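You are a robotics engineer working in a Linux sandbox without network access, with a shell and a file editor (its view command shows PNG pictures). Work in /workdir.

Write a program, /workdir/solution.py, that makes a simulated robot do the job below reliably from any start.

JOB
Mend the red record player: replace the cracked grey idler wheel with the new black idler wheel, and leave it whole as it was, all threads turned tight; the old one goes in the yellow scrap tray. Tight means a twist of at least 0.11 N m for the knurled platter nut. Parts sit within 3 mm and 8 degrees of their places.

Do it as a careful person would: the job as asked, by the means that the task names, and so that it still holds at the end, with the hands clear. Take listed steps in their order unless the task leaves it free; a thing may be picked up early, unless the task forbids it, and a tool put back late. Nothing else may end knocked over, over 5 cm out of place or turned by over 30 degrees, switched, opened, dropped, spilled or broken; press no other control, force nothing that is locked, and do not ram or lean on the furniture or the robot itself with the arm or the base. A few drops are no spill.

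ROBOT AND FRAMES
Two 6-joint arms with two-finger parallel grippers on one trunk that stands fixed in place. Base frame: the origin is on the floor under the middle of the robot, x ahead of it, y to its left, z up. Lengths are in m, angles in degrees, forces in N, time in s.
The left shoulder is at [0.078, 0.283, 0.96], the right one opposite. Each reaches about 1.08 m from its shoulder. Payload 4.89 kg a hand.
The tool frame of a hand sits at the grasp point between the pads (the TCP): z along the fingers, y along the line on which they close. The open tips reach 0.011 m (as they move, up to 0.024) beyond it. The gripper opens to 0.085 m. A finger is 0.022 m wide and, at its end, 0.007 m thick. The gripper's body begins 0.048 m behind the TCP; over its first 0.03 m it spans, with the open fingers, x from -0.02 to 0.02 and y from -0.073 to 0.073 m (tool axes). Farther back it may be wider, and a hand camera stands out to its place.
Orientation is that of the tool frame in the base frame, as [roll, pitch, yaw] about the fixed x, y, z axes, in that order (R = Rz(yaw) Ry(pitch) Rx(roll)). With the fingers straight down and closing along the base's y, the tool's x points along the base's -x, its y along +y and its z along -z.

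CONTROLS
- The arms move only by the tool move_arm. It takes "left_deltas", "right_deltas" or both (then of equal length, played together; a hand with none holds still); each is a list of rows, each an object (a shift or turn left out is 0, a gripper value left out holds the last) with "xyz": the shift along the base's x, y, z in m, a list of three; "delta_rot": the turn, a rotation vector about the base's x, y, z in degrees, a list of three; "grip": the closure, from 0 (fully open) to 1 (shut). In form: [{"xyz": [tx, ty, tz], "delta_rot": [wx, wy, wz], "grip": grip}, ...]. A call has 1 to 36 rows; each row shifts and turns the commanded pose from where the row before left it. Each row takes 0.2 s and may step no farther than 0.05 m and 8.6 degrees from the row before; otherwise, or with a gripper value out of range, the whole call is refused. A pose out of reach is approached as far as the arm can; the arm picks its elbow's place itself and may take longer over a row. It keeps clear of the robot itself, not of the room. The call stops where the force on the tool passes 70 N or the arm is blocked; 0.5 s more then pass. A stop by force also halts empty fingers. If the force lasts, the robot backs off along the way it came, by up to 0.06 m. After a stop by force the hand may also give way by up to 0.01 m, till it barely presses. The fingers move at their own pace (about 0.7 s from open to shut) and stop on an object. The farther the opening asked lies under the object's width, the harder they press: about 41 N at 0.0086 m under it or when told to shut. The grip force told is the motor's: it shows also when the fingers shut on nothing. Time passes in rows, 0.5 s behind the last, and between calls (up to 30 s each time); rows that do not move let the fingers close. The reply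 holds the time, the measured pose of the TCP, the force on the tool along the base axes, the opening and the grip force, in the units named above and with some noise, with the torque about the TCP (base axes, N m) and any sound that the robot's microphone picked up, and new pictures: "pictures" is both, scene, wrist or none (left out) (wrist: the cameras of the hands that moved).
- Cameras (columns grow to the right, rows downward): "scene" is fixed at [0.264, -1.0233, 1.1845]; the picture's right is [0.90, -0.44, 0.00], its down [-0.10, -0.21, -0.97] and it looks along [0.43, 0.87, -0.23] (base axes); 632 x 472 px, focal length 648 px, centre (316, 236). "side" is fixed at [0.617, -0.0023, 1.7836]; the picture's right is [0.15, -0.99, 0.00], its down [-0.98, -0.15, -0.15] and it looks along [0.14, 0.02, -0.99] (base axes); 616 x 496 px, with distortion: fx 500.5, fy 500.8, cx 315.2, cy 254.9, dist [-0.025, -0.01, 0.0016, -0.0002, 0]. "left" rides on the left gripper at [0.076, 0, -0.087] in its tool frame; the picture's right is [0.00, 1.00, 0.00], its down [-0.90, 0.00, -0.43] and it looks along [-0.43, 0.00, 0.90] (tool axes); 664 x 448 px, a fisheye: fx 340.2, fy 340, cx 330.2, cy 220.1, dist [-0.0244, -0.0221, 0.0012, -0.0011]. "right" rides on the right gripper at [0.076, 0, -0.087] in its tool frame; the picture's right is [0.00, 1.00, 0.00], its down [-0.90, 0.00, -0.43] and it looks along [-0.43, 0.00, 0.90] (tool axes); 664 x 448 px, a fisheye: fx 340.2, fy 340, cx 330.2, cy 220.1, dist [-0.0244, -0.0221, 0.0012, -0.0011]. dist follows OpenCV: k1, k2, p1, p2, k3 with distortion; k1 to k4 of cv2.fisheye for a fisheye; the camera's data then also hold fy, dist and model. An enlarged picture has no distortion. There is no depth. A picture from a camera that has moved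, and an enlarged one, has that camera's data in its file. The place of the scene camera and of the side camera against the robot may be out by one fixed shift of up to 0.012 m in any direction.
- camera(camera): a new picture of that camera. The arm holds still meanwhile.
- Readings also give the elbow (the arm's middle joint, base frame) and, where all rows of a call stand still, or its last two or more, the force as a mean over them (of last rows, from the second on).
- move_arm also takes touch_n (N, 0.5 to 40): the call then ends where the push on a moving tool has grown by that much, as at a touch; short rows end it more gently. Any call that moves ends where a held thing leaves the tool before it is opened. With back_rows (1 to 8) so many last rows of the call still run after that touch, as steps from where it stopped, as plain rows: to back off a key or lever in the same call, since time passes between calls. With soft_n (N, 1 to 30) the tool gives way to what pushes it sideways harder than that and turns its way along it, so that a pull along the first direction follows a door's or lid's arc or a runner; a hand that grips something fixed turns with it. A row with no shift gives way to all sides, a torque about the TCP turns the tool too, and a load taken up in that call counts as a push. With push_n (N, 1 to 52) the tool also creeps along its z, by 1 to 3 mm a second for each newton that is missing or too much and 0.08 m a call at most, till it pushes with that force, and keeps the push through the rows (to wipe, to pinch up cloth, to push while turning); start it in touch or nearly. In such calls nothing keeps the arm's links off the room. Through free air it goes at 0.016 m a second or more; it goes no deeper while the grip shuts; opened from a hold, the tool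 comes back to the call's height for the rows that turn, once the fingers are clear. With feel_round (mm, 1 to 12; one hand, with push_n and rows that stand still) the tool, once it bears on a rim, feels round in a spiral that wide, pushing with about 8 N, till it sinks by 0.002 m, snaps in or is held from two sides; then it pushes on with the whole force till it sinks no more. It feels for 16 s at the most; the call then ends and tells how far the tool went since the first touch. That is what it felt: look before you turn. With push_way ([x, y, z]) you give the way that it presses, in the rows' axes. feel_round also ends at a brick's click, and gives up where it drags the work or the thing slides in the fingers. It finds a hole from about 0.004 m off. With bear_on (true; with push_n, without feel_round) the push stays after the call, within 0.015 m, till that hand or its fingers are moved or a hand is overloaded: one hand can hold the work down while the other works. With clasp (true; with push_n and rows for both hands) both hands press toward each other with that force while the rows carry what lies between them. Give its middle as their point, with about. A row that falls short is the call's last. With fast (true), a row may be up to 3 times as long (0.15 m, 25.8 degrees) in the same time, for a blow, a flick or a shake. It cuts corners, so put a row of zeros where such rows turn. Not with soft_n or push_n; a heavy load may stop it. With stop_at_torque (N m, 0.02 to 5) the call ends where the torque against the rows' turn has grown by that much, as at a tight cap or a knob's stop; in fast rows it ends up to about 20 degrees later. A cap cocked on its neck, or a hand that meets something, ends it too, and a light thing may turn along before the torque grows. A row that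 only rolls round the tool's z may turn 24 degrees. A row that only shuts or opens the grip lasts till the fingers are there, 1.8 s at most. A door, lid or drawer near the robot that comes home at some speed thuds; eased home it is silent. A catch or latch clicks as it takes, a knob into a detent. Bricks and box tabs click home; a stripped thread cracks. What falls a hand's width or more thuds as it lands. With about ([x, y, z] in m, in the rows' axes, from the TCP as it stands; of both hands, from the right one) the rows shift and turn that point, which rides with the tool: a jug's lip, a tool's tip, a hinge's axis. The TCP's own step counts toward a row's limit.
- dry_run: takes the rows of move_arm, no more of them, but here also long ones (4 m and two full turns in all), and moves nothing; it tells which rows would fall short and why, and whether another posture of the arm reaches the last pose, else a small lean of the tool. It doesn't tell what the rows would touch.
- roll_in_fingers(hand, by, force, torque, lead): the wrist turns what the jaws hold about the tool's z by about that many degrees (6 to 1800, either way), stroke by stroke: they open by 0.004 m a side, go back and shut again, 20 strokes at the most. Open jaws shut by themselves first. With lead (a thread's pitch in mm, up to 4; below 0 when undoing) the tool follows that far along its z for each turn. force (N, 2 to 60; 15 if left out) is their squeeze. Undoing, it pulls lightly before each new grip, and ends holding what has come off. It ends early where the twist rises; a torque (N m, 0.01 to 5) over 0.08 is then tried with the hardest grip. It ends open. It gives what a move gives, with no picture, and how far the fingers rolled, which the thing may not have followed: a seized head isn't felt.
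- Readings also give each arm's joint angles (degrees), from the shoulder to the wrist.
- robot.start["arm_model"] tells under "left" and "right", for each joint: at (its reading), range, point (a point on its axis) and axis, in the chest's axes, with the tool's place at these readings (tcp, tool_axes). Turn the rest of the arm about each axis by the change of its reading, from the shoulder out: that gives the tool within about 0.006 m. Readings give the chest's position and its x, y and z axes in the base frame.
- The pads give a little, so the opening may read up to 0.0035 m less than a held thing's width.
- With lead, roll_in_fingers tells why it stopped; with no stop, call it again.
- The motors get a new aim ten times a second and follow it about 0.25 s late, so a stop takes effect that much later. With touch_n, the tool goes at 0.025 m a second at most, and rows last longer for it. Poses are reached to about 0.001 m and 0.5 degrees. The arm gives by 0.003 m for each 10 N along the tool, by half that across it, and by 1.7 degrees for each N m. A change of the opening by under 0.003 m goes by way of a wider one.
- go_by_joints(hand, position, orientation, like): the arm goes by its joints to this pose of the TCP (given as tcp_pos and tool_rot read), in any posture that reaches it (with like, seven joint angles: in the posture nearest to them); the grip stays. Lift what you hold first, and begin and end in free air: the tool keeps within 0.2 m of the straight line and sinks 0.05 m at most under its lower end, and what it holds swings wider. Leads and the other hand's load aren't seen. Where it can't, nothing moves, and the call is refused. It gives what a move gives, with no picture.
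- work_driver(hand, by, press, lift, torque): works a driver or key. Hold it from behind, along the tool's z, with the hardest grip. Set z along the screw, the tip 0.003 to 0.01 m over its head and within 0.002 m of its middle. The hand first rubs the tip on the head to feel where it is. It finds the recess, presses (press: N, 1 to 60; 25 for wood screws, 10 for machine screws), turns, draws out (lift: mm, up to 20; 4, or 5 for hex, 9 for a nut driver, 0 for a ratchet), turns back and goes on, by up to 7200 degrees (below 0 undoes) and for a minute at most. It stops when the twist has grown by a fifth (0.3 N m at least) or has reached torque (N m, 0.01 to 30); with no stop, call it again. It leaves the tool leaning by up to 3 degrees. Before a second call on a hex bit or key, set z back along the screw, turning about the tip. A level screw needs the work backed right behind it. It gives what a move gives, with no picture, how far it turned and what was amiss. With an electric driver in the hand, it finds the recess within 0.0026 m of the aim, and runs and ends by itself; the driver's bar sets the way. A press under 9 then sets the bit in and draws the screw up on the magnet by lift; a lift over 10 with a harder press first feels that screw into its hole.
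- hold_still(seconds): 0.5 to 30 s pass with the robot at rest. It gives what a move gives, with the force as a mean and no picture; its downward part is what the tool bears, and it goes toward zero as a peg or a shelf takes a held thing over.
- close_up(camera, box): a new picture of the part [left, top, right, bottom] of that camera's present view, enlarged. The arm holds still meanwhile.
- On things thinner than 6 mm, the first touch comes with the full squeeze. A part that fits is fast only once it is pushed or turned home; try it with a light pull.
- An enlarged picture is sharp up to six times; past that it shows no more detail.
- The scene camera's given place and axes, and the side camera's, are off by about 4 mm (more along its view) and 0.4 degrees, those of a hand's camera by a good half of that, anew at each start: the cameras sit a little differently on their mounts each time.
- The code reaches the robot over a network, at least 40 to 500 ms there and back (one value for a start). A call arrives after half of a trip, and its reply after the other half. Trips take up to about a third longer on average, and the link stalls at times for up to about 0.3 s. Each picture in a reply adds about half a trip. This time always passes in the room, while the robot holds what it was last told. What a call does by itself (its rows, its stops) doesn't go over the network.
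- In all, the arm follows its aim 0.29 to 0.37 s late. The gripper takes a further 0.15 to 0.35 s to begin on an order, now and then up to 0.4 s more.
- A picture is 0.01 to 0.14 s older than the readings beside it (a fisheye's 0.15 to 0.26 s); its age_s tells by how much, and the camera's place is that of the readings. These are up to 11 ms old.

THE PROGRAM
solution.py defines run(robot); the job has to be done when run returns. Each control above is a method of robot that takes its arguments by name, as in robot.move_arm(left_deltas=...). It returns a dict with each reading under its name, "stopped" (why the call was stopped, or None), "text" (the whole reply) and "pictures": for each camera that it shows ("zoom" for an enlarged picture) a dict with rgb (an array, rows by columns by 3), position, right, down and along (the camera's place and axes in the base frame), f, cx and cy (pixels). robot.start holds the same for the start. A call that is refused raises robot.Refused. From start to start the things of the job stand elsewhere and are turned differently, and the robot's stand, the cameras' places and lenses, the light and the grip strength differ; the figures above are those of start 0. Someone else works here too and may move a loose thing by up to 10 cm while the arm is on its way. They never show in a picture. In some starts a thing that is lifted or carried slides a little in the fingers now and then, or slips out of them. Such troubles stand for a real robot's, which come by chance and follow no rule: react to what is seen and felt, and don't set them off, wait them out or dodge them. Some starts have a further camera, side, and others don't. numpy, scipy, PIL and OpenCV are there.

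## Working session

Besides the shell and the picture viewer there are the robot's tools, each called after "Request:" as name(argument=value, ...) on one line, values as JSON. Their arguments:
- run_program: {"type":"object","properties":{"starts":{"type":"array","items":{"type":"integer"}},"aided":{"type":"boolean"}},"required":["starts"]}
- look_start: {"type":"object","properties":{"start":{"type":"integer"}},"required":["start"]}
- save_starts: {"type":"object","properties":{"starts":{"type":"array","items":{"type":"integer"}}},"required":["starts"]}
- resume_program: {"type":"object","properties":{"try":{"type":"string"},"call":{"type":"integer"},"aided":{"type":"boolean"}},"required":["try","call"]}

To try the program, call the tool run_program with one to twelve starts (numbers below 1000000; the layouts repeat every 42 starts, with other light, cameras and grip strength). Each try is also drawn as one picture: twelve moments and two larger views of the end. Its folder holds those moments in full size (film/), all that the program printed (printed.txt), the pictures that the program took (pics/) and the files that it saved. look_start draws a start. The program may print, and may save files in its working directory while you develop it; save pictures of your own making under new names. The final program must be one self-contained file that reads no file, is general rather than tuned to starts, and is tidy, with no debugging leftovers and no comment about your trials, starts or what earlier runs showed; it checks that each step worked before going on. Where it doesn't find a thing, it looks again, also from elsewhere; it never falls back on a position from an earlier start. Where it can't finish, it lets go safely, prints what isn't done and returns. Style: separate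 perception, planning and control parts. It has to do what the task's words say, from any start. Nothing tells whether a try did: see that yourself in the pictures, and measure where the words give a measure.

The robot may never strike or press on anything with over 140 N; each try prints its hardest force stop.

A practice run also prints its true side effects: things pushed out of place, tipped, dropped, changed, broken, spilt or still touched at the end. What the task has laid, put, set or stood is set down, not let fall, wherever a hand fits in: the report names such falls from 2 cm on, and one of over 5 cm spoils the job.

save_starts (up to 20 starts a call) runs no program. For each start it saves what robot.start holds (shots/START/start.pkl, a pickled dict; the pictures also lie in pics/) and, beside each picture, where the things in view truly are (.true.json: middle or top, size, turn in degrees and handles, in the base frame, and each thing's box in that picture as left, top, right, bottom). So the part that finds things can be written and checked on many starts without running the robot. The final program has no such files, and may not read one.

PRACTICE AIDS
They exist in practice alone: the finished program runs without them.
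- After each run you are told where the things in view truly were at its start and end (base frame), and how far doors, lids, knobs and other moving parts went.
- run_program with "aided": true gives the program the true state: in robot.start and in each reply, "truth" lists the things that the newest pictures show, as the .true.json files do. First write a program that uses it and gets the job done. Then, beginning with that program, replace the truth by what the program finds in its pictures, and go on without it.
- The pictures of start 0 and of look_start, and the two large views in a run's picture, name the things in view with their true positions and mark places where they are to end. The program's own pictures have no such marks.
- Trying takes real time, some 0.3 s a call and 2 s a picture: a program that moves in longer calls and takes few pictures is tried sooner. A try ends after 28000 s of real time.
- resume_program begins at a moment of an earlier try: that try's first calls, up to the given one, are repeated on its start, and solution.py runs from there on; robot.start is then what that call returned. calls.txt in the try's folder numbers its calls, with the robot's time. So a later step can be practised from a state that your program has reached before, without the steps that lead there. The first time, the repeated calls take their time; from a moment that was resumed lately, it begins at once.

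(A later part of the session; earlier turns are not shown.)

View /workdir/m.png

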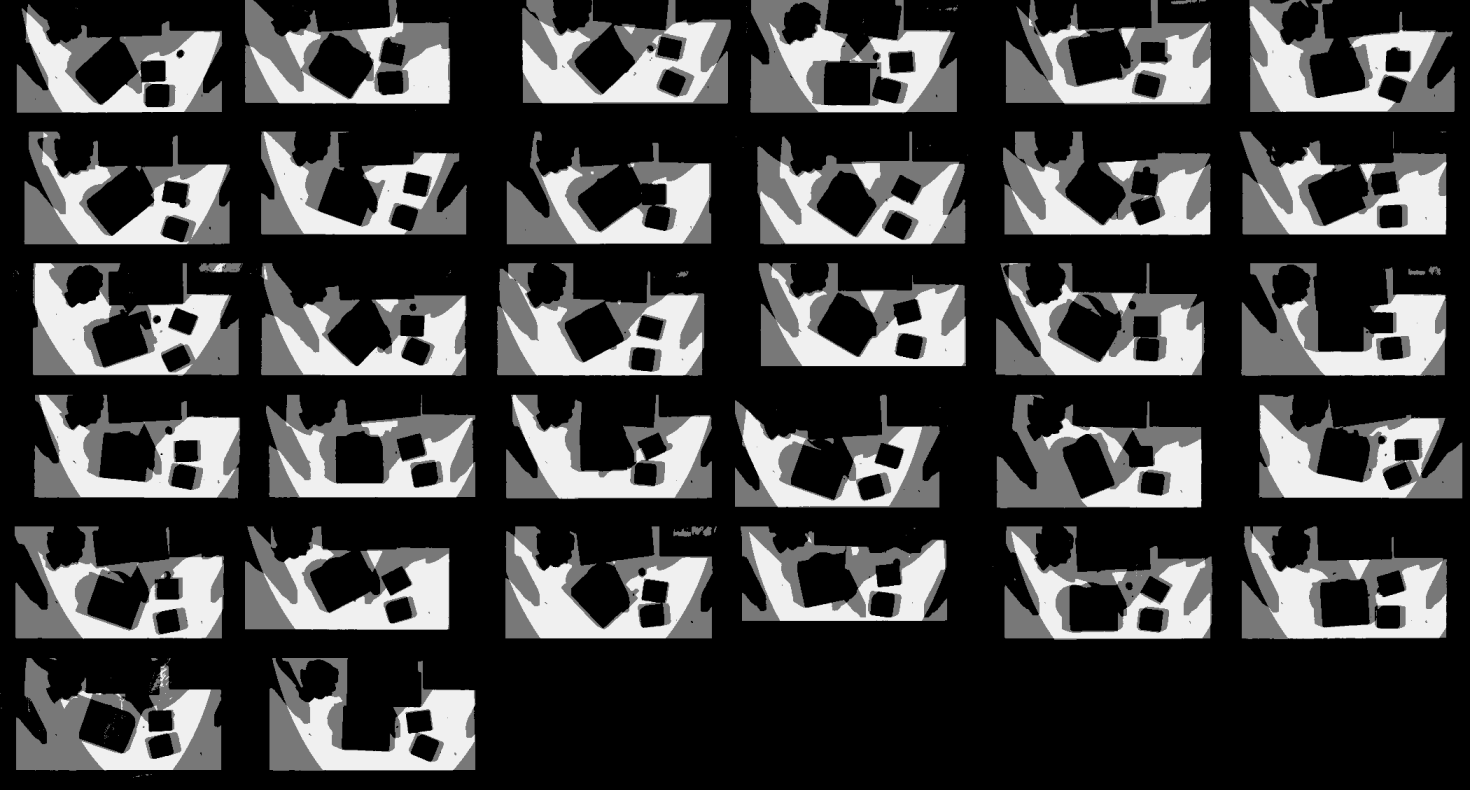

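```bash
cd /workdir; ls; ls src runs; wc -l src/*.py; cat src/10_head.py src/20_things.py
```

```text
dev0.py
dev1.py
dev2.py
e.py
m.png
m_scene.png
mont.py
pics
runs
shots
solution.py
src
start0
t_coarse.py
truth.py
xlib.py
runs:
003_start0
004_start0
005_start0
006_start0
007_start0
008_start0
009_start0
010_start0
011_start0
012_start0
013_start0
014_start0

src:
10_head.py
20_things.py
30_perception.py
   50 src/10_head.py
  102 src/20_things.py
  296 src/30_perception.py
  448 total
"""Replace the idler wheel of the red record player.

The left hand does the repair: nut off, platter off, cap off, worn wheel into the
scrap tray, new wheel on, then cap, platter and nut back. The right hand brings the
new wheel within its reach. The file has four parts: what is known about the things,
perception, planning and control; the job itself comes last.
"""
from dataclasses import dataclass, field, replace

import cv2
import numpy as np
from scipy.optimize import least_squares
from scipy.spatial.transform import Rotation

UP = np.array([0.0, 0.0, 1.0])


def unit(v):
    return np.asarray(v, float) / np.linalg.norm(v)


def at_height(point, z):
    return np.array([point[0], point[1], z])


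def heading(degrees):
    return np.array([np.cos(np.radians(degrees)), np.sin(np.radians(degrees)), 0.0])


def bearing(v):
    return float(np.degrees(np.arctan2(v[1], v[0])))


def wrap(degrees):
    return (degrees + 180.0) % 360.0 - 180.0


def angle_between(a, b):
    return float(np.degrees(np.arccos(np.clip(unit(a) @ unit(b), -1.0, 1.0))))


def flat_distance(a, b):
    return float(np.hypot(a[0] - b[0], a[1] - b[1]))


def across(axis):
    """Two unit vectors square to the axis and to each other."""
    u = unit(np.cross([0.0, 1.0, 0.0] if abs(axis[1]) < 0.9 else [1.0, 0.0, 0.0], axis))
    return u, np.cross(axis, u)


# =============================================================================
# The things: sizes in metres, heights above the bench
# =============================================================================

@dataclass(frozen=True)
class Ring:
    """A circular edge of a part. side tells which half of it a camera sees well."""
    radius: float
    depth: float = 0.0
    side: str = 'all'


@dataclass(frozen=True)
class Part:
    name: str
    radius: float
    height: float
    width: float    # between the pads
    bite: float     # how far below its top the fingertips go
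    seat: float     # height of its top when it is mounted
    entry: float    # how far above its seat it meets the pin or spindle
    rings: tuple


WHEEL_RINGS = (Ring(0.0159), Ring(0.0044), Ring(0.0218, 0.0003, 'far'))
NUT = Part('platter nut', 0.013, 0.013, 0.0255, 0.0100, 0.105, 0.008,
           (Ring(0.0124), Ring(0.0044)))
PLATTER = Part('platter', 0.085, 0.037, 0.0376, 0.0115, 0.091, 0.045,
               (Ring(0.01875), Ring(0.0044)))
CAP = Part('idler cap', 0.008, 0.010, 0.016, 0.0078, 0.072, 0.007,
           (Ring(0.0079, 0.0013, 'far'), Ring(0.0079, 0.0100, 'near')))
OLD_WHEEL = Part('grey idler wheel', 0.022, 0.009, 0.044, 0.0080, 0.061, 0.017, WHEEL_RINGS)
NEW_WHEEL = replace(OLD_WHEEL, name='black idler wheel')

PLATTER_MAT = Ring(0.0825, 0.0137)
THREAD_PITCH = 0.00125
NOMINAL_BENCH_HEIGHT = 0.73
BOARD_HEIGHT = 0.009
TRAY_HALF, TRAY_HEIGHT, TRAY_FLOOR = np.array([0.065, 0.055]), 0.028, 0.004

# The player, in axes along its edges that start at the spindle.
DECK_HEIGHT = 0.046
DECK_CENTRE, DECK_HALF = np.array([0.0325, 0.0]), np.array([0.1285, 0.100])
IDLER_PIN = np.array([0.042, -0.042])
PLAYER_BLOCKS = (  # centre, half sizes, rounding, top
    ((0.032, 0.0), (0.135, 0.108), 0.0, DECK_HEIGHT),   # case
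    ((0.126, 0.005), (0.016, 0.082), 0.0, 0.100),       # tone arm
    ((0.098, -0.082), (0.0, 0.0), 0.012, 0.058),        # speed knob
    ((0.047, -0.0165), (0.0, 0.0), 0.003, 0.063),       # motor shaft
    ((0.042, -0.042), (0.0, 0.0), 0.003, 0.068),        # idler pin
    ((0.0, 0.0), (0.0, 0.0), 0.009, 0.056),             # spindle collar
    ((0.0, 0.0), (0.0, 0.0), 0.004, 0.100),             # spindle
)


@dataclass
class Pose:
    """Where a round part is: the middle of its top face and that face's normal."""
    top: np.ndarray
    axis: np.ndarray = field(default_factory=UP.copy)

    @property
    def tilt(self):
        return angle_between(self.axis, UP)

    def shifted(self, by):
        return Pose(self.top + by, self.axis)


@dataclass
class Frame:
    """A pose of the tool."""
    position: np.ndarray
    rotation: Rotation

    def shifted(self, by):
        return Frame(self.position + by, self.rotation)

    def to_base(self, pose):
        return Pose(self.position + self.rotation.apply(pose.top), self.rotation.apply(pose.axis))

    def to_tool(self, pose):
        back = self.rotation.inv()
        return Pose(back.apply(pose.top - self.position), back.apply(pose.axis))


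@dataclass
class Layout:
    """Axes on the bench: those of the player or of the tray."""
    origin: np.ndarray
    yaw: float

    def point(self, local, z=0.0):
        local = np.asarray(local, float)
        flat = local[..., :1] * heading(self.yaw) + local[..., 1:] * heading(self.yaw + 90)
        return at_height(self.origin, z) + flat

    def local(self, points):
        offset = np.asarray(points)[..., :2] - self.origin[:2]
        return offset @ np.array([heading(self.yaw)[:2], heading(self.yaw + 90)[:2]]).T
```

```bash
cd /workdir; cat src/30_perception.py
```

```text
# =============================================================================
# Perception
# =============================================================================

class View:
    """A picture with its camera. trim corrects the camera's place and axes, in its own axes."""

    def __init__(self, picture, trim=np.zeros(6)):
        self.picture = picture
        self.rgb = np.ascontiguousarray(picture['rgb'])
        told = Rotation.from_matrix(np.array([picture[k] for k in ('right', 'down', 'along')], float).T)
        self.position = np.array(picture['position'], float) + told.apply(trim[:3])
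        self.axes = (told * Rotation.from_rotvec(trim[3:])).as_matrix()
        self.focal = np.array([picture['f'], picture.get('fy', picture['f'])], float)
        self.centre = np.array([picture['cx'], picture['cy']], float)
        self.fisheye = picture['dist'] if picture.get('model') == 'fisheye' else None

    def project_local(self, local):
        xy, z = local[..., :2], local[..., 2:]
        if self.fisheye is None:
            flat, ahead = xy / np.maximum(z, 1e-6), z > 0
        else:
            r = np.linalg.norm(xy, axis=-1, keepdims=True) + 1e-12
            angle = np.arctan2(r, z)
            flat = xy / r * angle * np.polyval([*self.fisheye[::-1], 1.0], angle ** 2)
            ahead = angle < 0.97
        return np.where(ahead, flat * self.focal + self.centre, -1e4)

    def project(self, points):
        return self.project_local((np.asarray(points, float) - self.position) @ self.axes)

    def shows(self, points):
        pixels = self.project(points)
        return np.all((pixels >= 1) & (pixels <= np.array(self.rgb.shape[1::-1]) - 2), axis=-1)

    def sample(self, points):
        """The colours at a two-dimensional array of points; black outside the picture."""
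        pixels = self.project(points).astype(np.float32)
        return cv2.remap(self.rgb.astype(np.float32), pixels[..., 0], pixels[..., 1], cv2.INTER_LINEAR)

    def pixel_size(self, point):
        return float(np.linalg.norm(point - self.position) / self.focal[0])


def plane_grid(centre, axis, half, step):
    u, v = across(axis)
    ticks = np.arange(-round(half / step), round(half / step) + 1) * step
    return centre + ticks[None, :, None] * u + ticks[:, None, None] * v


def ring_directions(view, pose, ring, count):
    """Outward directions along the stretch of a ring that the camera sees."""
    u, v = across(pose.axis)
    angles = np.linspace(0, 2 * np.pi, count, endpoint=False)[:, None]
    out = np.cos(angles) * u + np.sin(angles) * v
    to_camera = view.position - pose.top
    facing = out @ unit(to_camera - (to_camera @ pose.axis) * pose.axis + 1e-9 * u)
    return out[{'all': facing > -2, 'near': facing > 0.3, 'far': facing < 0.1}[ring.side]]


def ring_map(view, rings, pose, half, step):
    """How well the rings match the picture's edges, for each place around a pose."""
    grid = plane_grid(pose.top, pose.axis, half + max(r.radius for r in rings) + 2 * step, step)
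    basis = np.array(across(pose.axis)).T
    blur = max(1.0, 0.7 * view.pixel_size(pose.top) / step)
    total, weight, fields = 0.0, 0.0, {}
    for ring in rings:
        if ring.depth not in fields:
            points = grid - ring.depth * pose.axis
            image = cv2.GaussianBlur(np.sqrt(view.sample(points) + 4.0), (0, 0), blur)
            gx, gy = (cv2.Sobel(image, cv2.CV_32F, *order) / 8 for order in ((1, 0), (0, 1)))
            inside = cv2.erode(view.shows(points).astype(np.uint8), np.ones((7, 7), np.uint8))
            scale = inside / ((gx * gx + gy * gy).sum(2) + (0.25 / blur) ** 2)
            fields[ring.depth] = ((gx * gx - gy * gy).sum(2) * scale, (2 * gx * gy).sum(2) * scale)
        out = ring_directions(view, pose, ring, 720) @ basis
        size = int(np.ceil(ring.radius / step)) + 1
        cells = tuple(np.round(out[:, ::-1] * ring.radius / step).astype(int).T + size)
        share = np.sqrt(ring.radius)
        for layer, wanted in zip(fields[ring.depth], (out[:, 0] ** 2 - out[:, 1] ** 2, 2 * out[:, 0] * out[:, 1])):
            kernel = np.zeros((2 * size + 1,) * 2, np.float32)
            np.add.at(kernel, cells, wanted * share)
            total = total + cv2.filter2D(layer.astype(np.float32), -1, kernel, borderType=cv2.BORDER_CONSTANT)
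        weight += share * len(out)
    keep = round(half / step)
    window = (slice(len(grid) // 2 - keep, len(grid) // 2 + keep + 1),) * 2
    return total[window] / weight, grid[window]


def ring_peaks(view, rings, pose, half, step, count=1):
    """The best matches around a pose, as (score, pose)."""
    score, grid = ring_map(view, rings, pose, half, step)
    peaks = []
    for _ in range(count):
        cell = np.unravel_index(np.argmax(score), score.shape)
        peaks.append((float(score[cell]), Pose(grid[cell], pose.axis)))
        score[np.linalg.norm(grid - grid[cell], axis=-1) < rings[0].radius] = -1
    return peaks


def ring_edges(view, pose, ring, span):
    """The edge next to a ring, all round: rays in the camera's axes, offsets and contrasts."""
    out = ring_directions(view, pose, ring, 96)
    offsets = np.linspace(-span, span, 41)
    points = pose.top - ring.depth * pose.axis + out[:, None] * (ring.radius + offsets)[None, :, None]
    spacing = offsets[1] - offsets[0]
    blur = max(0.00012, view.pixel_size(pose.top))
    image = cv2.GaussianBlur(view.sample(points) ** 0.8, (0, 1), blur / spacing, borderType=cv2.BORDER_REPLICATE)
    slope = np.linalg.norm(np.gradient(image, axis=1), axis=2) * blur / spacing
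    best = np.argmax(slope * np.exp(-0.7 * (offsets / span) ** 2), axis=1)
    rows = np.arange(len(out))
    edge = points[rows, best]
    shown = view.shows(edge)
    rays = (edge - view.position) @ view.axes
    return rays[shown], offsets[best][shown], slope[rows, best][shown]


def ring_support(view, rings, pose):
    """The share of the rings along which an edge is seen where the pose puts it."""
    slack = max(0.0003, 1.2 * view.pixel_size(pose.top))
    found = expected = 0.0
    for ring in rings:
        _, offsets, contrast = ring_edges(view, pose, ring, 4 * slack)
        found += np.sqrt(ring.radius) * np.sum((np.abs(offsets) <= slack) & (contrast > 0.8))
        expected += np.sqrt(ring.radius) * len(ring_directions(view, pose, ring, 96))
    return found / expected


def edge_misfits(view, pose, ring, rays, span):
    """Softened distances of edge points from a ring, scaled so that a ring counts as one reading."""
    centre = pose.top - ring.depth * pose.axis
    rays = rays @ view.axes.T
    hits = view.position + rays * ((centre - view.position) @ pose.axis / (rays @ pose.axis))[:, None]
    soft = max(span / 4, view.pixel_size(centre))
    misses = (np.linalg.norm(hits - centre, axis=1) - ring.radius) / soft
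    return np.sign(misses) * np.sqrt(np.log1p(misses ** 2)) * soft / max(0.0003, 2 * view.pixel_size(centre))


def fit_pose(pictures, trim, rings, start, rise=0.0, tilt=0.0, calibrate=False):
    """Fit a part's pose to its edges in the pictures; gives the pose, its support and the trim.

    rise (m) and tilt (degrees) are how far the start may be off along and against its
    axis. With calibrate, the camera's trim is fitted as well.
    """
    u, v = across(start.axis)
    spread = np.array([0.005, 0.005, rise, *[np.radians(tilt)] * 2, *[0.0025] * 3, *[0.004] * 3])
    spread[5:] *= calibrate
    free = spread > 0

    def unpack(x):
        p = np.zeros(len(spread))
        p[free] = x * spread[free]
        pose = Pose(start.top + p[0] * u + p[1] * v + p[2] * start.axis, unit(start.axis + p[3] * u + p[4] * v))
        return pose, trim + p[5:]

    x = np.zeros(free.sum())
    fixed_views = [View(picture, trim) for picture in pictures]

    def views_with(new_trim):
        return [View(picture, new_trim) for picture in pictures] if calibrate else fixed_views

    for span in (0.002, 0.0012, 0.0008, 0.0008):
        pose, new_trim = unpack(x)
        edges = []
        for index, view in enumerate(views_with(new_trim)):
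            for ring in rings:
                rays, _, contrast = ring_edges(view, pose, ring, max(span, 2.5 * view.pixel_size(pose.top)))
                edges.append((index, ring, rays[contrast > 0.8]))

        def misfits(y):
            pose, new_trim = unpack(y)
            views = views_with(new_trim)
            return np.concatenate([y, *(edge_misfits(views[i], pose, ring, rays, span) for i, ring, rays in edges)])

        x = least_squares(misfits, x, diff_step=1e-4, max_nfev=25).x
    pose, new_trim = unpack(x)
    return pose, min(ring_support(view, rings, pose) for view in views_with(new_trim)), new_trim


def calibrate_camera(pictures, trim, part, start, rise, tilt):
    """Fit a part's pose and the camera's trim to pictures taken with the hand turned several ways."""
    sighted = [ring_peaks(View(picture, trim), part.rings, start, 0.012, 0.0004)[0][1] for picture in pictures]
    rays = [View(picture, trim).axes.T @ (pose.top - View(picture, trim).position)
            for picture, pose in zip(pictures, sighted)]

    def misses(x):
        top = start.top + [x[0], x[1], 0.0]
        views = [View(picture, trim + np.append(x[2:], np.zeros(3))) for picture in pictures]
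        return np.concatenate([0.1 * x[2:], *(np.cross(unit(view.axes @ ray), top - view.position)
                                             for view, ray in zip(views, rays))])

    x = least_squares(misses, np.zeros(5), x_scale=0.001).x
    return fit_pose(pictures, trim + np.append(x[2:], np.zeros(3)), part.rings,
                    start.shifted([x[0], x[1], 0.0]), rise, tilt, calibrate=True)


def band_colour(view, pose, inner, outer, depth=0.0):
    out = ring_directions(view, pose, Ring(outer), 48)
    points = pose.top - depth * pose.axis + out[:, None] * np.linspace(inner, outer, 4)[None, :, None]
    return np.median(view.sample(points).reshape(-1, 3), axis=0) + 1.0


def has_colours_of(part, view, pose):
    if part is PLATTER:
        mat = band_colour(view, pose, 0.024, 0.030, PLATTER_MAT.depth)
        return mat[1] < 1.12 * mat[0] and mat.max() < 1.6 * mat.min()
    if part is CAP:
        face = band_colour(view, pose, 0.001, 0.006)
        return face.max() < 1.4 * face.min()
    face = band_colour(view, pose, 0.006, 0.011)
    if part is NUT:
        return face[2] < 0.7 * face[0] or face[0] > 240
    tyre = band_colour(view, pose, 0.0172, 0.0205)
    if part is NEW_WHEEL:
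        return tyre[:2].sum() < 0.75 * face[:2].sum() and (face[2] < 0.7 * face[0] or face[0] > 240)
    return tyre[1:].sum() > 0.95 * face[1:].sum() and face[2] < 0.95 * face[0] and tyre[1] < 1.15 * tyre[0]


def follow_part(picture, trim, part, expected, half=0.012, rise=0.0, tilt=0.0):
    """The pose of a part that is near where it is expected in an enlarged picture, or None."""
    view = View(picture, trim)
    _, start = ring_peaks(view, part.rings, expected, half, 0.0003)[0]
    pose, support, _ = fit_pose([picture], trim, part.rings, start, rise, tilt)
    return pose if support > 0.55 and has_colours_of(part, view, pose) else None


def recognise_part(picture, trim, part, guesses):
    """The best fitting pose of a part, starting from guesses that may be tilted wrongly, or None."""
    view = View(picture, trim)
    starts = [ring_peaks(view, part.rings, guess, 0.010, 0.0005)[0] for guess in guesses]
    fits = [fit_pose([picture], trim, part.rings, start, 0.004, 8.0)
            for _, start in sorted(starts, key=lambda peak: -peak[0])[:3]]
    fits = [(support, pose) for pose, support, _ in fits if support > 0.55 and has_colours_of(part, view, pose)]
    return max(fits, key=lambda fit: fit[0])[1] if fits else None


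def spot_candidates(view, part, heights):
    """Places in a wide picture where a part may lie with its top at one of these heights, best first."""
    rings = (PLATTER_MAT, part.rings[0]) if part is PLATTER else part.rings
    found = []
    for z in heights:
        ahead = view.position + view.axes[:, 2] * (z - view.position[2]) / view.axes[2, 2]
        half = min(0.32, 1.1 * (view.position[2] - z))
        step = 0.0015 if part is PLATTER else 0.001
        found += [(score, pose) for score, pose in ring_peaks(view, rings, Pose(ahead), half, step, 12)
                  if score > 0.2 and has_colours_of(part, view, pose)]
    kept = []
    for _, pose in sorted(found, key=lambda peak: -peak[0]):
        if all(np.linalg.norm(view.project(pose.top) - view.project(other.top)) > 8 for other in kept):
            kept.append(pose)
    return kept


def find_player_yaw(view, spindle, level):
    """The turn at which the pale deck's outline, set against its dark case, fits best."""
    along = np.linspace(-0.95, 0.95, 40)
    outline = np.concatenate([np.stack([along, np.full(40, s)], 1)[:, ::order] for s in (-1, 1) for order in (1, -1)])
    outward = np.where(np.abs(outline) == 1, outline, 0.0)
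    edge = DECK_CENTRE + outline * DECK_HALF
    yaws = np.arange(-180.0, 180.0)
    inner, outer = (view.sample(np.array([Layout(spindle, yaw).point(edge + gap * outward, level + DECK_HEIGHT)
                                          for yaw in yaws])) + 10.0 for gap in (-0.005, 0.004))
    pale = inner[..., 1] < 1.15 * inner[..., 0]
    score = (np.clip(np.log(inner[..., 1] / outer[..., 1]), 0.0, 0.6) * pale).mean(1)
    return float(yaws[np.argmax(score)])


def find_tray(view, level):
    """The tray's middle and turn, from its yellow outline, or None."""
    step, z = 0.002, level + TRAY_HEIGHT / 2
    grid = plane_grid(at_height(view.position + [0.1, 0.0, 0.0], z), UP, 0.4, step)
    red, green, blue = np.moveaxis(view.sample(grid) + 1.0, -1, 0)
    yellow = ((np.minimum(red, green) - blue) / np.maximum(red, green) > 0.42) & (green > 0.62 * red)
    yellow = cv2.morphologyEx(yellow.astype(np.uint8), cv2.MORPH_CLOSE, np.ones((3, 3), np.uint8))
    for contour in sorted(cv2.findContours(yellow, cv2.RETR_EXTERNAL, cv2.CHAIN_APPROX_SIMPLE)[0],
                          key=lambda c: -cv2.contourArea(cv2.convexHull(c)))[:3]:
        corners = cv2.boxPoints(cv2.minAreaRect(contour)) * step @ np.array(across(UP)) + grid[0, 0]
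        centre = corners.mean(0)
        parallax = (centre - view.position) / (view.position[2] - z) * TRAY_HEIGHT * [1, 1, 0]
        sides = [corners[1] - corners[0], corners[2] - corners[1]]
        sizes = [np.linalg.norm(side) - abs(parallax @ unit(side + 1e-9)) for side in sides]
        if np.all(np.abs(np.sort(sizes)[::-1] - 2 * TRAY_HALF) < 0.014):
            return Layout(centre, bearing(sides[int(np.argmax(sizes))]))
    return None


def bare_bench(view, points):
    """Which points of a grid on the bench are seen to be its bare green mat."""
    red, green, _ = np.moveaxis(cv2.blur(view.rgb, (3, 3)).astype(np.float32) + 3.0, -1, 0)
    greenness = np.log(green / red)[green > 30]
    if np.sum(greenness > 0.1) < 500:
        return np.zeros(points.shape[:2], bool)
    limit = np.median(greenness[greenness > 0.1]) * 0.45
    red, green, _ = np.moveaxis(view.sample(points) + 3.0, -1, 0)
    return (np.log(green / red) > limit) & (green > 30)
```

```bash
cd /workdir; cat xlib.py truth.py mont.py t_coarse.py
```

```text
import numpy as np
from scipy.spatial.transform import Rotation as Rot
np.set_printoptions(precision=4,suppress=True,linewidth=200)
def down(yaw=0,lean=0):
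    return Rot.from_euler('z',yaw,degrees=True)*Rot.from_euler('y',-lean,degrees=True)*Rot.from_euler('xyz',[180,0,180],degrees=True)
class X:
    def __init__(s,robot): s.robot=robot; s.r=robot.start; s.keys=set(robot.start)
    def p(s,h): return np.array(s.r[h+'_tcp_pos'])
    def R(s,h): return Rot.from_euler('xyz',s.r[h+'_tool_rot'],degrees=True)
    def show(s,h,tag=''):
        r=s.r
        extra=[l for l in r['text'].split('\n') if not l.startswith(('left_','right_','chest','t:','left joints','right joints'))]
        print(tag,'t',r['t'],r[h+'_tcp_pos'],r[h+'_tool_rot'],'F',r[h+'_contact_force'],'T',r[h+'_wrist_torque'],'gap',r[h+'_finger_gap'],r[h+'_grasp_force'],r['stopped'] or '',' | '.join(extra))
    def rows(s,h,rows,tag='',**k):
        s.r=s.robot.move_arm(**{h+'_deltas':rows},**k); s.show(h,tag); return s.r
    def go(s,h,p,R=None,step=0.04,grip=None,tag='go',**k):
        d=np.array(p)-s.p(h); w=np.zeros(3) if R is None else (R*s.R(h).inv()).as_rotvec(degrees=True)
        n=int(max(np.linalg.norm(d)/step,np.linalg.norm(w)/8))+1
        rows=[{'xyz':list(d/n),'delta_rot':list(w/n)} for i in range(n)]
        if grip is not None: rows[0]['grip']=grip
        return s.rows(h,rows,tag+str(np.array(p)),**k)
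    def by(s,h,d,n=1,w=(0,0,0),**k):
        return s.rows(h,[{'xyz':list(np.array(d)/n),'delta_rot':list(np.array(w)/n)} for i in range(n)],'by'+str(d)+str(w),**k)
    def grip(s,h,g,**k): return s.rows(h,[{'grip':g}],'grip%.2f'%g,**k)
    def hold(s,h,t=0.5): s.r=s.robot.hold_still(seconds=t); s.show(h,'hold')
    def zoom(s,h,box=(250,200,410,320)):
        z=s.robot.close_up(camera=h,box=list(box)); s.tr(z); return z
    def tr(s,r=None,names=('nut','platter','wheel','cap','red record')):
        for t in (r or s.r).get('truth') or []:
            if any(n in t['name'] for n in names): print('     T',t['name'],t.get('centre'),t.get('size'),t.get('yaw'),t.get('tilt'),t.get('foot_top_z'),{k:v for k,v in t.items() if k not in('name','centre','size','yaw','tilt','foot_top_z')} or '')
    def fine(s,h,p,R,tol=0.0004,n=4):
        for i in range(n):
            d=np.array(p)-s.p(h)
            if np.linalg.norm(d)<tol: break
            w=(R*s.R(h).inv()).as_rotvec(degrees=True)
            s.r=s.robot.move_arm(**{h+'_deltas':[{'xyz':list(d*0.7),'delta_rot':list(w*0.7)},{}]})
        s.show(h,'fine%d'%i)
import builtins
_log=open('log.txt','w')
def print(*a): builtins.print(*a,file=_log,flush=True)
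import json,glob,pickle,sys
import numpy as np
def truth(s):
    T={}
    for f in glob.glob(f'/workdir/shots/{s}/pics/*.true.json'):
        for t in json.load(open(f))['things']: T[t['name']]=t
    return T
def start(s): return pickle.load(open(f'/workdir/shots/{s}/start.pkl','rb'))
if __name__=='__main__':
  for s in sys.argv[1:]:
    d=start(s);print(s,list(d['pictures']),d['left_tcp_pos'],d['right_tcp_pos'],d['chest position'])
    for n,t in truth(s).items():
        if n!='player scrap': print('    ',n,t.get('centre',t.get('top')),t['size'],t['yaw'],t.get('foot_top_z'))
import sys,cv2,numpy as np
# usage: mont.py out cols scale files...
out,cols,sc=sys.argv[1],int(sys.argv[2]),float(sys.argv[3]); fs=sys.argv[4:]
ims=[]
for f in fs:
    im=cv2.imread(f); im=cv2.resize(im,None,fx=sc,fy=sc,interpolation=cv2.INTER_AREA if sc<1 else cv2.INTER_CUBIC)
    cv2.putText(im,'/'.join(f.split('/')[-3:]).replace('/pics','').replace('.png','')[-34:],(4,14),0,0.45,(0,255,255),1); ims.append(im)
H=max(i.shape[0] for i in ims); W=max(i.shape[1] for i in ims)
rows=(len(ims)+cols-1)//cols; M=np.zeros((rows*H,cols*W,3),np.uint8)
for k,i in enumerate(ims): M[k//cols*H:k//cols*H+i.shape[0],k%cols*W:k%cols*W+i.shape[1]]=i
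cv2.imwrite(out,M)
import time
for f in('10_head','20_things','30_perception'): exec(open(f'/workdir/src/{f}.py').read())
from truth import truth,start
np.set_printoptions(precision=1,suppress=True,linewidth=200)
ims=[]
xs=np.arange(1.25,0.5,-0.004); ys=np.arange(0.8,-0.6,-0.004)
G=np.stack(list(np.meshgrid(xs,ys,indexing='ij'))+[np.full((len(xs),len(ys)),0.73)],-1)
for s in range(32):
    d=start(s);T=truth(s); L=View(d['pictures']['left']);R=View(d['pictures']['right']); t0=time.time()
    c=spot_candidates(L,PLATTER,[0.821]); n=np.array(T['knurled platter nut']['centre'])
    o=[s,'pl',[round(flat_distance(p.top,n)*1000) for p in c][:4]]
    o+=['yaw',wrap(find_player_yaw(L,c[0].top,0.73)-T['red record player']['yaw']) if c else None]
    c=spot_candidates(R,NEW_WHEEL,[0.739,0.748]); o+=['wh',[round(flat_distance(p.top,T['black idler wheel']['centre'])*1000) for p in c][:4]]
    t=find_tray(R,0.73); tt=T.get('yellow scrap tray')
    o+=['tray',t and tt and (round(flat_distance(t.origin,tt['centre'])*1000),round((t.yaw-tt['yaw']+90)%180-90)),round(time.time()-t0,1)]
    print(*o)
    ims.append((bare_bench(L,G)*120+bare_bench(R,G)*120).astype(np.uint8))
ims+=[ims[0]*0]*4
cv2.imwrite('m.png',cv2.resize(np.vstack([np.hstack(ims[i*6:i*6+6]) for i in range(6)]),None,fx=0.7,fy=0.7,interpolation=cv2.INTER_AREA))
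```

View /workdir/start0/pics/000_side.png

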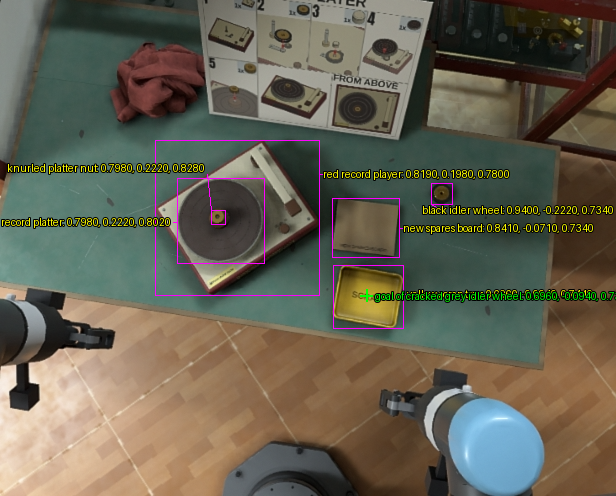

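View /workdir/start0/pics/000_scene.png

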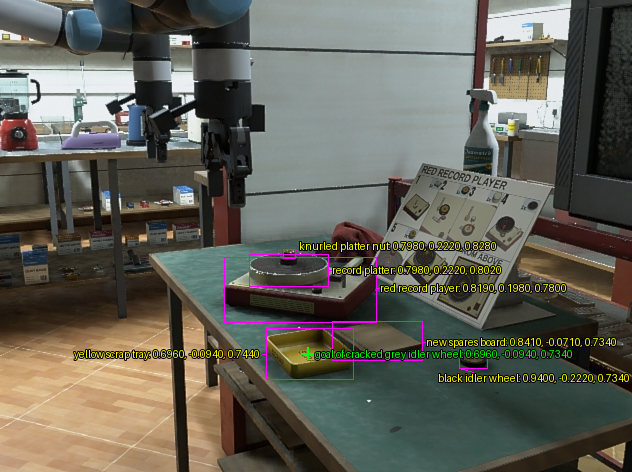

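```bash
cd /workdir; python truth.py 0 5; ls runs/014_start0 runs/014_start0/pics | head -60; cat e.py; tail -30 runs/014_start0/log.txt; nproc
```

```text
0 ['scene', 'right', 'left', 'side'] [0.5561, 0.3501, 1.0376] [0.5333, -0.1726, 1.0378] [0.0, -0.0, 0.9602]
     red record player [0.819, 0.198, 0.78] [0.27, 0.216, 0.1] -48.0 [0.73, 0.83]
     black idler wheel [0.94, -0.222, 0.734] [0.044, 0.044, 0.009] -83.0 [0.73, 0.739]
     record platter [0.798, 0.222, 0.802] [0.17, 0.17, 0.037] -48.0 [0.784, 0.821]
     knurled platter nut [0.798, 0.222, 0.828] [0.026, 0.025, 0.013] -48.0 [0.822, 0.835]
     yellow scrap tray [0.696, -0.094, 0.744] [0.13, 0.11, 0.028] -92.0 [0.73, 0.758]
     new spares board [0.841, -0.071, 0.734] [0.13, 0.11, 0.009] -88.0 [0.73, 0.739]
5 ['scene', 'right', 'left', 'side'] [0.6808, 0.3833, 1.0439] [0.5353, -0.1657, 1.0632] [-0.0003, 0.0001, 0.9599]
     red record player [0.818, 0.167, 0.78] [0.27, 0.216, 0.1] -80.0 [0.73, 0.83]
     black idler wheel [0.956, -0.163, 0.742] [0.044, 0.044, 0.009] -101.0 [0.729, 0.756]
     record platter [0.812, 0.199, 0.802] [0.17, 0.17, 0.037] -80.0 [0.784, 0.821]
     knurled platter nut [0.812, 0.199, 0.828] [0.026, 0.025, 0.013] -80.0 [0.822, 0.835]
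     yellow scrap tray [0.732, -0.154, 0.744] [0.13, 0.11, 0.028] -111.0 [0.73, 0.758]
runs/014_start0:
calls.txt
film
film.png
log.txt
pics
printed.txt
shots.pkl
solution.py

runs/014_start0/pics:
073_left.json
073_left.png
076_zoom.json
076_zoom.png
079_zoom.json
079_zoom.png
083_zoom.json
083_zoom.png
086_zoom.json
086_zoom.png
089_zoom.json
089_zoom.png
092_zoom.json
092_zoom.png
095_zoom.json
095_zoom.png
101_zoom.json
101_zoom.png
104_zoom.json
104_zoom.png
107_zoom.json
107_zoom.png
111_zoom.json
111_zoom.png
114_zoom.json
114_zoom.png
117_zoom.json
117_zoom.png
120_zoom.json
120_zoom.png
123_zoom.json
123_zoom.png
126_zoom.json
126_zoom.png
130_zoom.json
130_zoom.png
133_zoom.json
133_zoom.png
136_zoom.json
136_zoom.png
141_zoom.json
141_zoom.png
145_zoom.json
145_zoom.png
148_zoom.json
148_zoom.png
151_zoom.json
151_zoom.png
import pickle
exec(open('/workdir/dev0.py').read()) if False else None
def run(robot):
    x=X(robot); h='left'; out=[]
    def shot(name,P,dz,yaw,half,h='left'):
        R=down(yaw); T=np.array(P)+[0,0,dz]
        x.go(h,T,R,grip=0); x.hold(h)
        c=x.R(h).inv().apply(np.array(P)-x.p(h))-[0.076,0,-0.087]
        A=np.array([[0,1,0],[-0.9035,0,-0.4286],[-0.4286,0,0.9035]]); c=A@c
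        t=np.arctan2(np.hypot(c[0],c[1]),c[2]); u=330+340*t*c[0]/np.hypot(c[0],c[1]); v=220+340*t*c[1]/np.hypot(c[0],c[1])
        s=340*half/np.linalg.norm(c)
        z=robot.close_up(camera=h,box=[int(max(u-s,0)),int(max(v-s,0)),int(min(u+s,663)),int(min(v+s,447))])
        out.append(dict(name=name,P=P,pic=z['pictures']['zoom'],tcp=x.p(h),rot=x.r[h+'_tool_rot']))
        return z
    for yaw,dz in((0,0.06),(-100,0.06),(100,0.06),(0,0.11)): shot('cap',[0.795,0.163,0.797],dz,yaw,0.035)
    for yaw,dz in((0,0.05),(-100,0.05),(100,0.05)): shot('spindle',[0.798,0.222,0.81],dz,yaw,0.035)
    x.by(h,[0,0,0.03])
    x.go(h,[0.661,0.399,0.89],down(0))
    for yaw,dz in((0,0.03),(-100,0.05),(100,0.05),(0,0.09)): shot('nut',[0.661,0.399,0.743],dz,yaw,0.024)
    for yaw,dz in((0,0.04),(-100,0.04),(100,0.04),(0,0.09)): 
        shot('hub',[0.802,0.5,0.767],dz,yaw,0.03); shot('platter',[0.802,0.5,0.753],dz+0.014,yaw,0.10)
    x.go(h,[0.7,0.45,0.95],down(0))
    x.go('right',[0.9,-0.222,0.9],down(0))
    for yaw,dz in((0,0.04),(-100,0.04),(100,0.04),(0,0.09)): shot('wheel',[0.94,-0.222,0.739],dz,yaw,0.032,'right')
    pickle.dump(out,open('shots.pkl','wb'))
go[0.661 0.399 0.793] t 344.6 [0.661, 0.3972, 0.7943] [-179.9, 0.1, 15.3] F [-0.5, 0.6, 1.1] T [0.02, 0.02, -0.01] gap 0.0851 0.0  left hand out of reach, approached as far as the arm can: row 9 (row 9: joint 6 at its end (1 is at the shoulder); short by 0.001 m and 7.0 degrees)
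hold t 345.9 [0.661, 0.3972, 0.7943] [-179.9, 0.1, 15.4] F [1.1, -0.3, 0.1] T [0.03, -0.01, 0.01] gap 0.0851 0.0  
go[0.661 0.399 0.833] t 351.3 [0.6613, 0.4001, 0.8313] [-180.0, 0.0, 180.0] F [0.4, -0.4, 0.2] T [-0.01, 0.02, -0.01] gap 0.0851 0.1  
hold t 352.6 [0.6614, 0.4, 0.8313] [-179.9, 0.0, 179.9] F [-0.3, 0.6, 0.2] T [-0.01, 0.01, 0.04] gap 0.0851 0.0  
go[0.802 0.5   0.807] t 354.8 [0.8039, 0.5003, 0.8084] [-179.9, -0.1, 179.9] F [0.5, 0.7, -0.5] T [0.0, -0.05, 0.03] gap 0.0851 0.1  
hold t 356.1 [0.8034, 0.5, 0.8079] [-180.0, 0.0, 179.9] F [0.3, 0.2, -0.5] T [0.03, 0.03, 0.02] gap 0.0851 0.0  
go[0.802 0.5   0.807] t 357.4 [0.8022, 0.4998, 0.8068] [-179.9, 0.0, 179.9] F [0.0, 0.2, -0.2] T [-0.02, 0.0, 0.0] gap 0.0851 0.1  
hold t 358.7 [0.8023, 0.4998, 0.8069] [-179.9, 0.0, 179.9] F [-0.4, 0.0, -0.6] T [0.0, 0.0, 0.0] gap 0.0851 0.1  
go[0.802 0.5   0.807] t 362.5 [0.8011, 0.4998, 0.8062] [179.9, -0.1, 80.0] F [0.3, -0.1, 0.0] T [-0.01, -0.02, -0.01] gap 0.0851 0.0  
hold t 363.8 [0.8011, 0.4998, 0.8061] [179.9, -0.1, 80.2] F [0.7, 0.2, -0.2] T [-0.03, 0.02, 0.0] gap 0.0851 0.1  
go[0.802 0.5   0.807] t 365.2 [0.8011, 0.5, 0.8071] [179.9, -0.1, 80.2] F [0.1, -0.3, 0.2] T [-0.01, 0.02, 0.0] gap 0.0851 0.0  
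hold t 366.4 [0.8011, 0.5, 0.8071] [179.9, -0.1, 80.2] F [-0.3, 1.4, -0.1] T [-0.05, -0.03, -0.01] gap 0.0851 0.0  
go[0.802 0.5   0.807] t 369.5 [0.803, 0.498, 0.8074] [-179.7, 0.1, 20.9] F [-0.6, 0.0, -0.1] T [0.04, 0.0, 0.01] gap 0.0851 0.1  left hand out of reach, approached as far as the arm can: row 9 (row 9: joint 6 at its end (1 is at the shoulder); short by 0.001 m and 8.0 degrees)
hold t 370.7 [0.8029, 0.498, 0.8075] [-179.7, 0.1, 20.9] F [-0.7, 0.0, 0.2] T [0.02, -0.01, -0.02] gap 0.0851 0.0  
go[0.802 0.5   0.807] t 372.1 [0.8022, 0.4971, 0.8075] [-179.7, 0.1, 20.9] F [0.2, -1.1, -0.3] T [0.0, -0.01, -0.01] gap 0.0851 0.0  left hand out of reach, approached as far as the arm can: row 1 (row 1: joint 6 at its end (1 is at the shoulder); short by 0.001 m and 8.0 degrees)
hold t 373.4 [0.8023, 0.4972, 0.8075] [-179.7, 0.1, 20.9] F [0.3, -0.3, -0.2] T [0.01, 0.05, 0.0] gap 0.0851 0.1  
go[0.802 0.5   0.857] t 378.6 [0.802, 0.499, 0.8566] [-179.8, -0.2, 180.0] F [0.2, 0.7, 0.6] T [0.02, -0.04, 0.0] gap 0.0851 0.0  
hold t 379.9 [0.802, 0.4989, 0.8569] [-179.8, -0.1, 179.9] F [1.1, 0.1, -0.2] T [0.01, 0.02, 0.0] gap 0.0851 0.0  
go[0.802 0.5   0.857] t 381.3 [0.8015, 0.5004, 0.8572] [-179.8, -0.1, 179.9] F [-0.1, 0.9, -0.1] T [-0.03, -0.03, 0.0] gap 0.0851 0.1  
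hold t 382.5 [0.8016, 0.5004, 0.8573] [-179.8, -0.1, 179.9] F [1.1, -0.1, -0.4] T [-0.02, -0.02, 0.0] gap 0.0851 0.0  
go[0.7  0.45 0.95] t 384.5 [0.7004, 0.4504, 0.9475] [179.7, 0.1, 179.9] F [-1.1, 0.2, -0.1] T [-0.05, 0.0, 0.02] gap 0.0851 0.0  
go[ 0.9   -0.222  0.9  ] t 387.4 [0.8993, -0.2229, 0.9009] [180.0, -0.1, 180.0] F [0.2, -0.9, 1.4] T [0.0, 0.03, 0.0] gap 0.0852 0.2  
go[ 0.94  -0.222  0.779] t 389.0 [0.9401, -0.2209, 0.7787] [180.0, 0.0, 180.0] F [-0.2, -0.3, -0.4] T [-0.01, -0.03, 0.0] gap 0.0852 0.1  
hold t 390.3 [0.9401, -0.2213, 0.7782] [180.0, 0.0, 180.0] F [0.4, 0.6, -0.7] T [0.01, -0.03, 0.02] gap 0.0852 0.0  
go[ 0.94  -0.222  0.779] t 394.1 [0.9414, -0.2227, 0.7789] [-179.9, 0.0, 80.0] F [0.4, 0.3, 0.3] T [-0.01, 0.0, -0.02] gap 0.0852 0.1  
hold t 395.4 [0.9414, -0.2228, 0.779] [-179.9, 0.0, 80.2] F [0.3, 0.7, 0.0] T [-0.01, -0.01, 0.04] gap 0.0852 0.0  
go[ 0.94  -0.222  0.779] t 398.6 [0.9405, -0.2247, 0.7788] [180.0, 0.2, 8.5] F [0.6, -0.4, 0.2] T [-0.02, 0.02, 0.0] gap 0.0852 0.2  right hand out of reach, approached as far as the arm can: row 10 (row 10: joint 6 at its end (1 is at the shoulder); short by 0.002 m and 5.0 degrees)
hold t 399.9 [0.9406, -0.2244, 0.7793] [180.0, 0.2, 8.5] F [0.6, 0.9, -0.3] T [-0.01, 0.01, -0.02] gap 0.0852 0.1  
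go[ 0.94  -0.222  0.829] t 405.5 [0.9406, -0.2226, 0.8307] [-179.8, 0.2, -179.9] F [-0.1, 0.4, 0.6] T [-0.01, 0.0, 0.04] gap 0.0852 0.0  
hold t 406.8 [0.9405, -0.2226, 0.8302] [-179.8, 0.2, 180.0] F [0.0, 0.1, -0.1] T [0.0, -0.01, -0.01] gap 0.0852 0.0  
2
```

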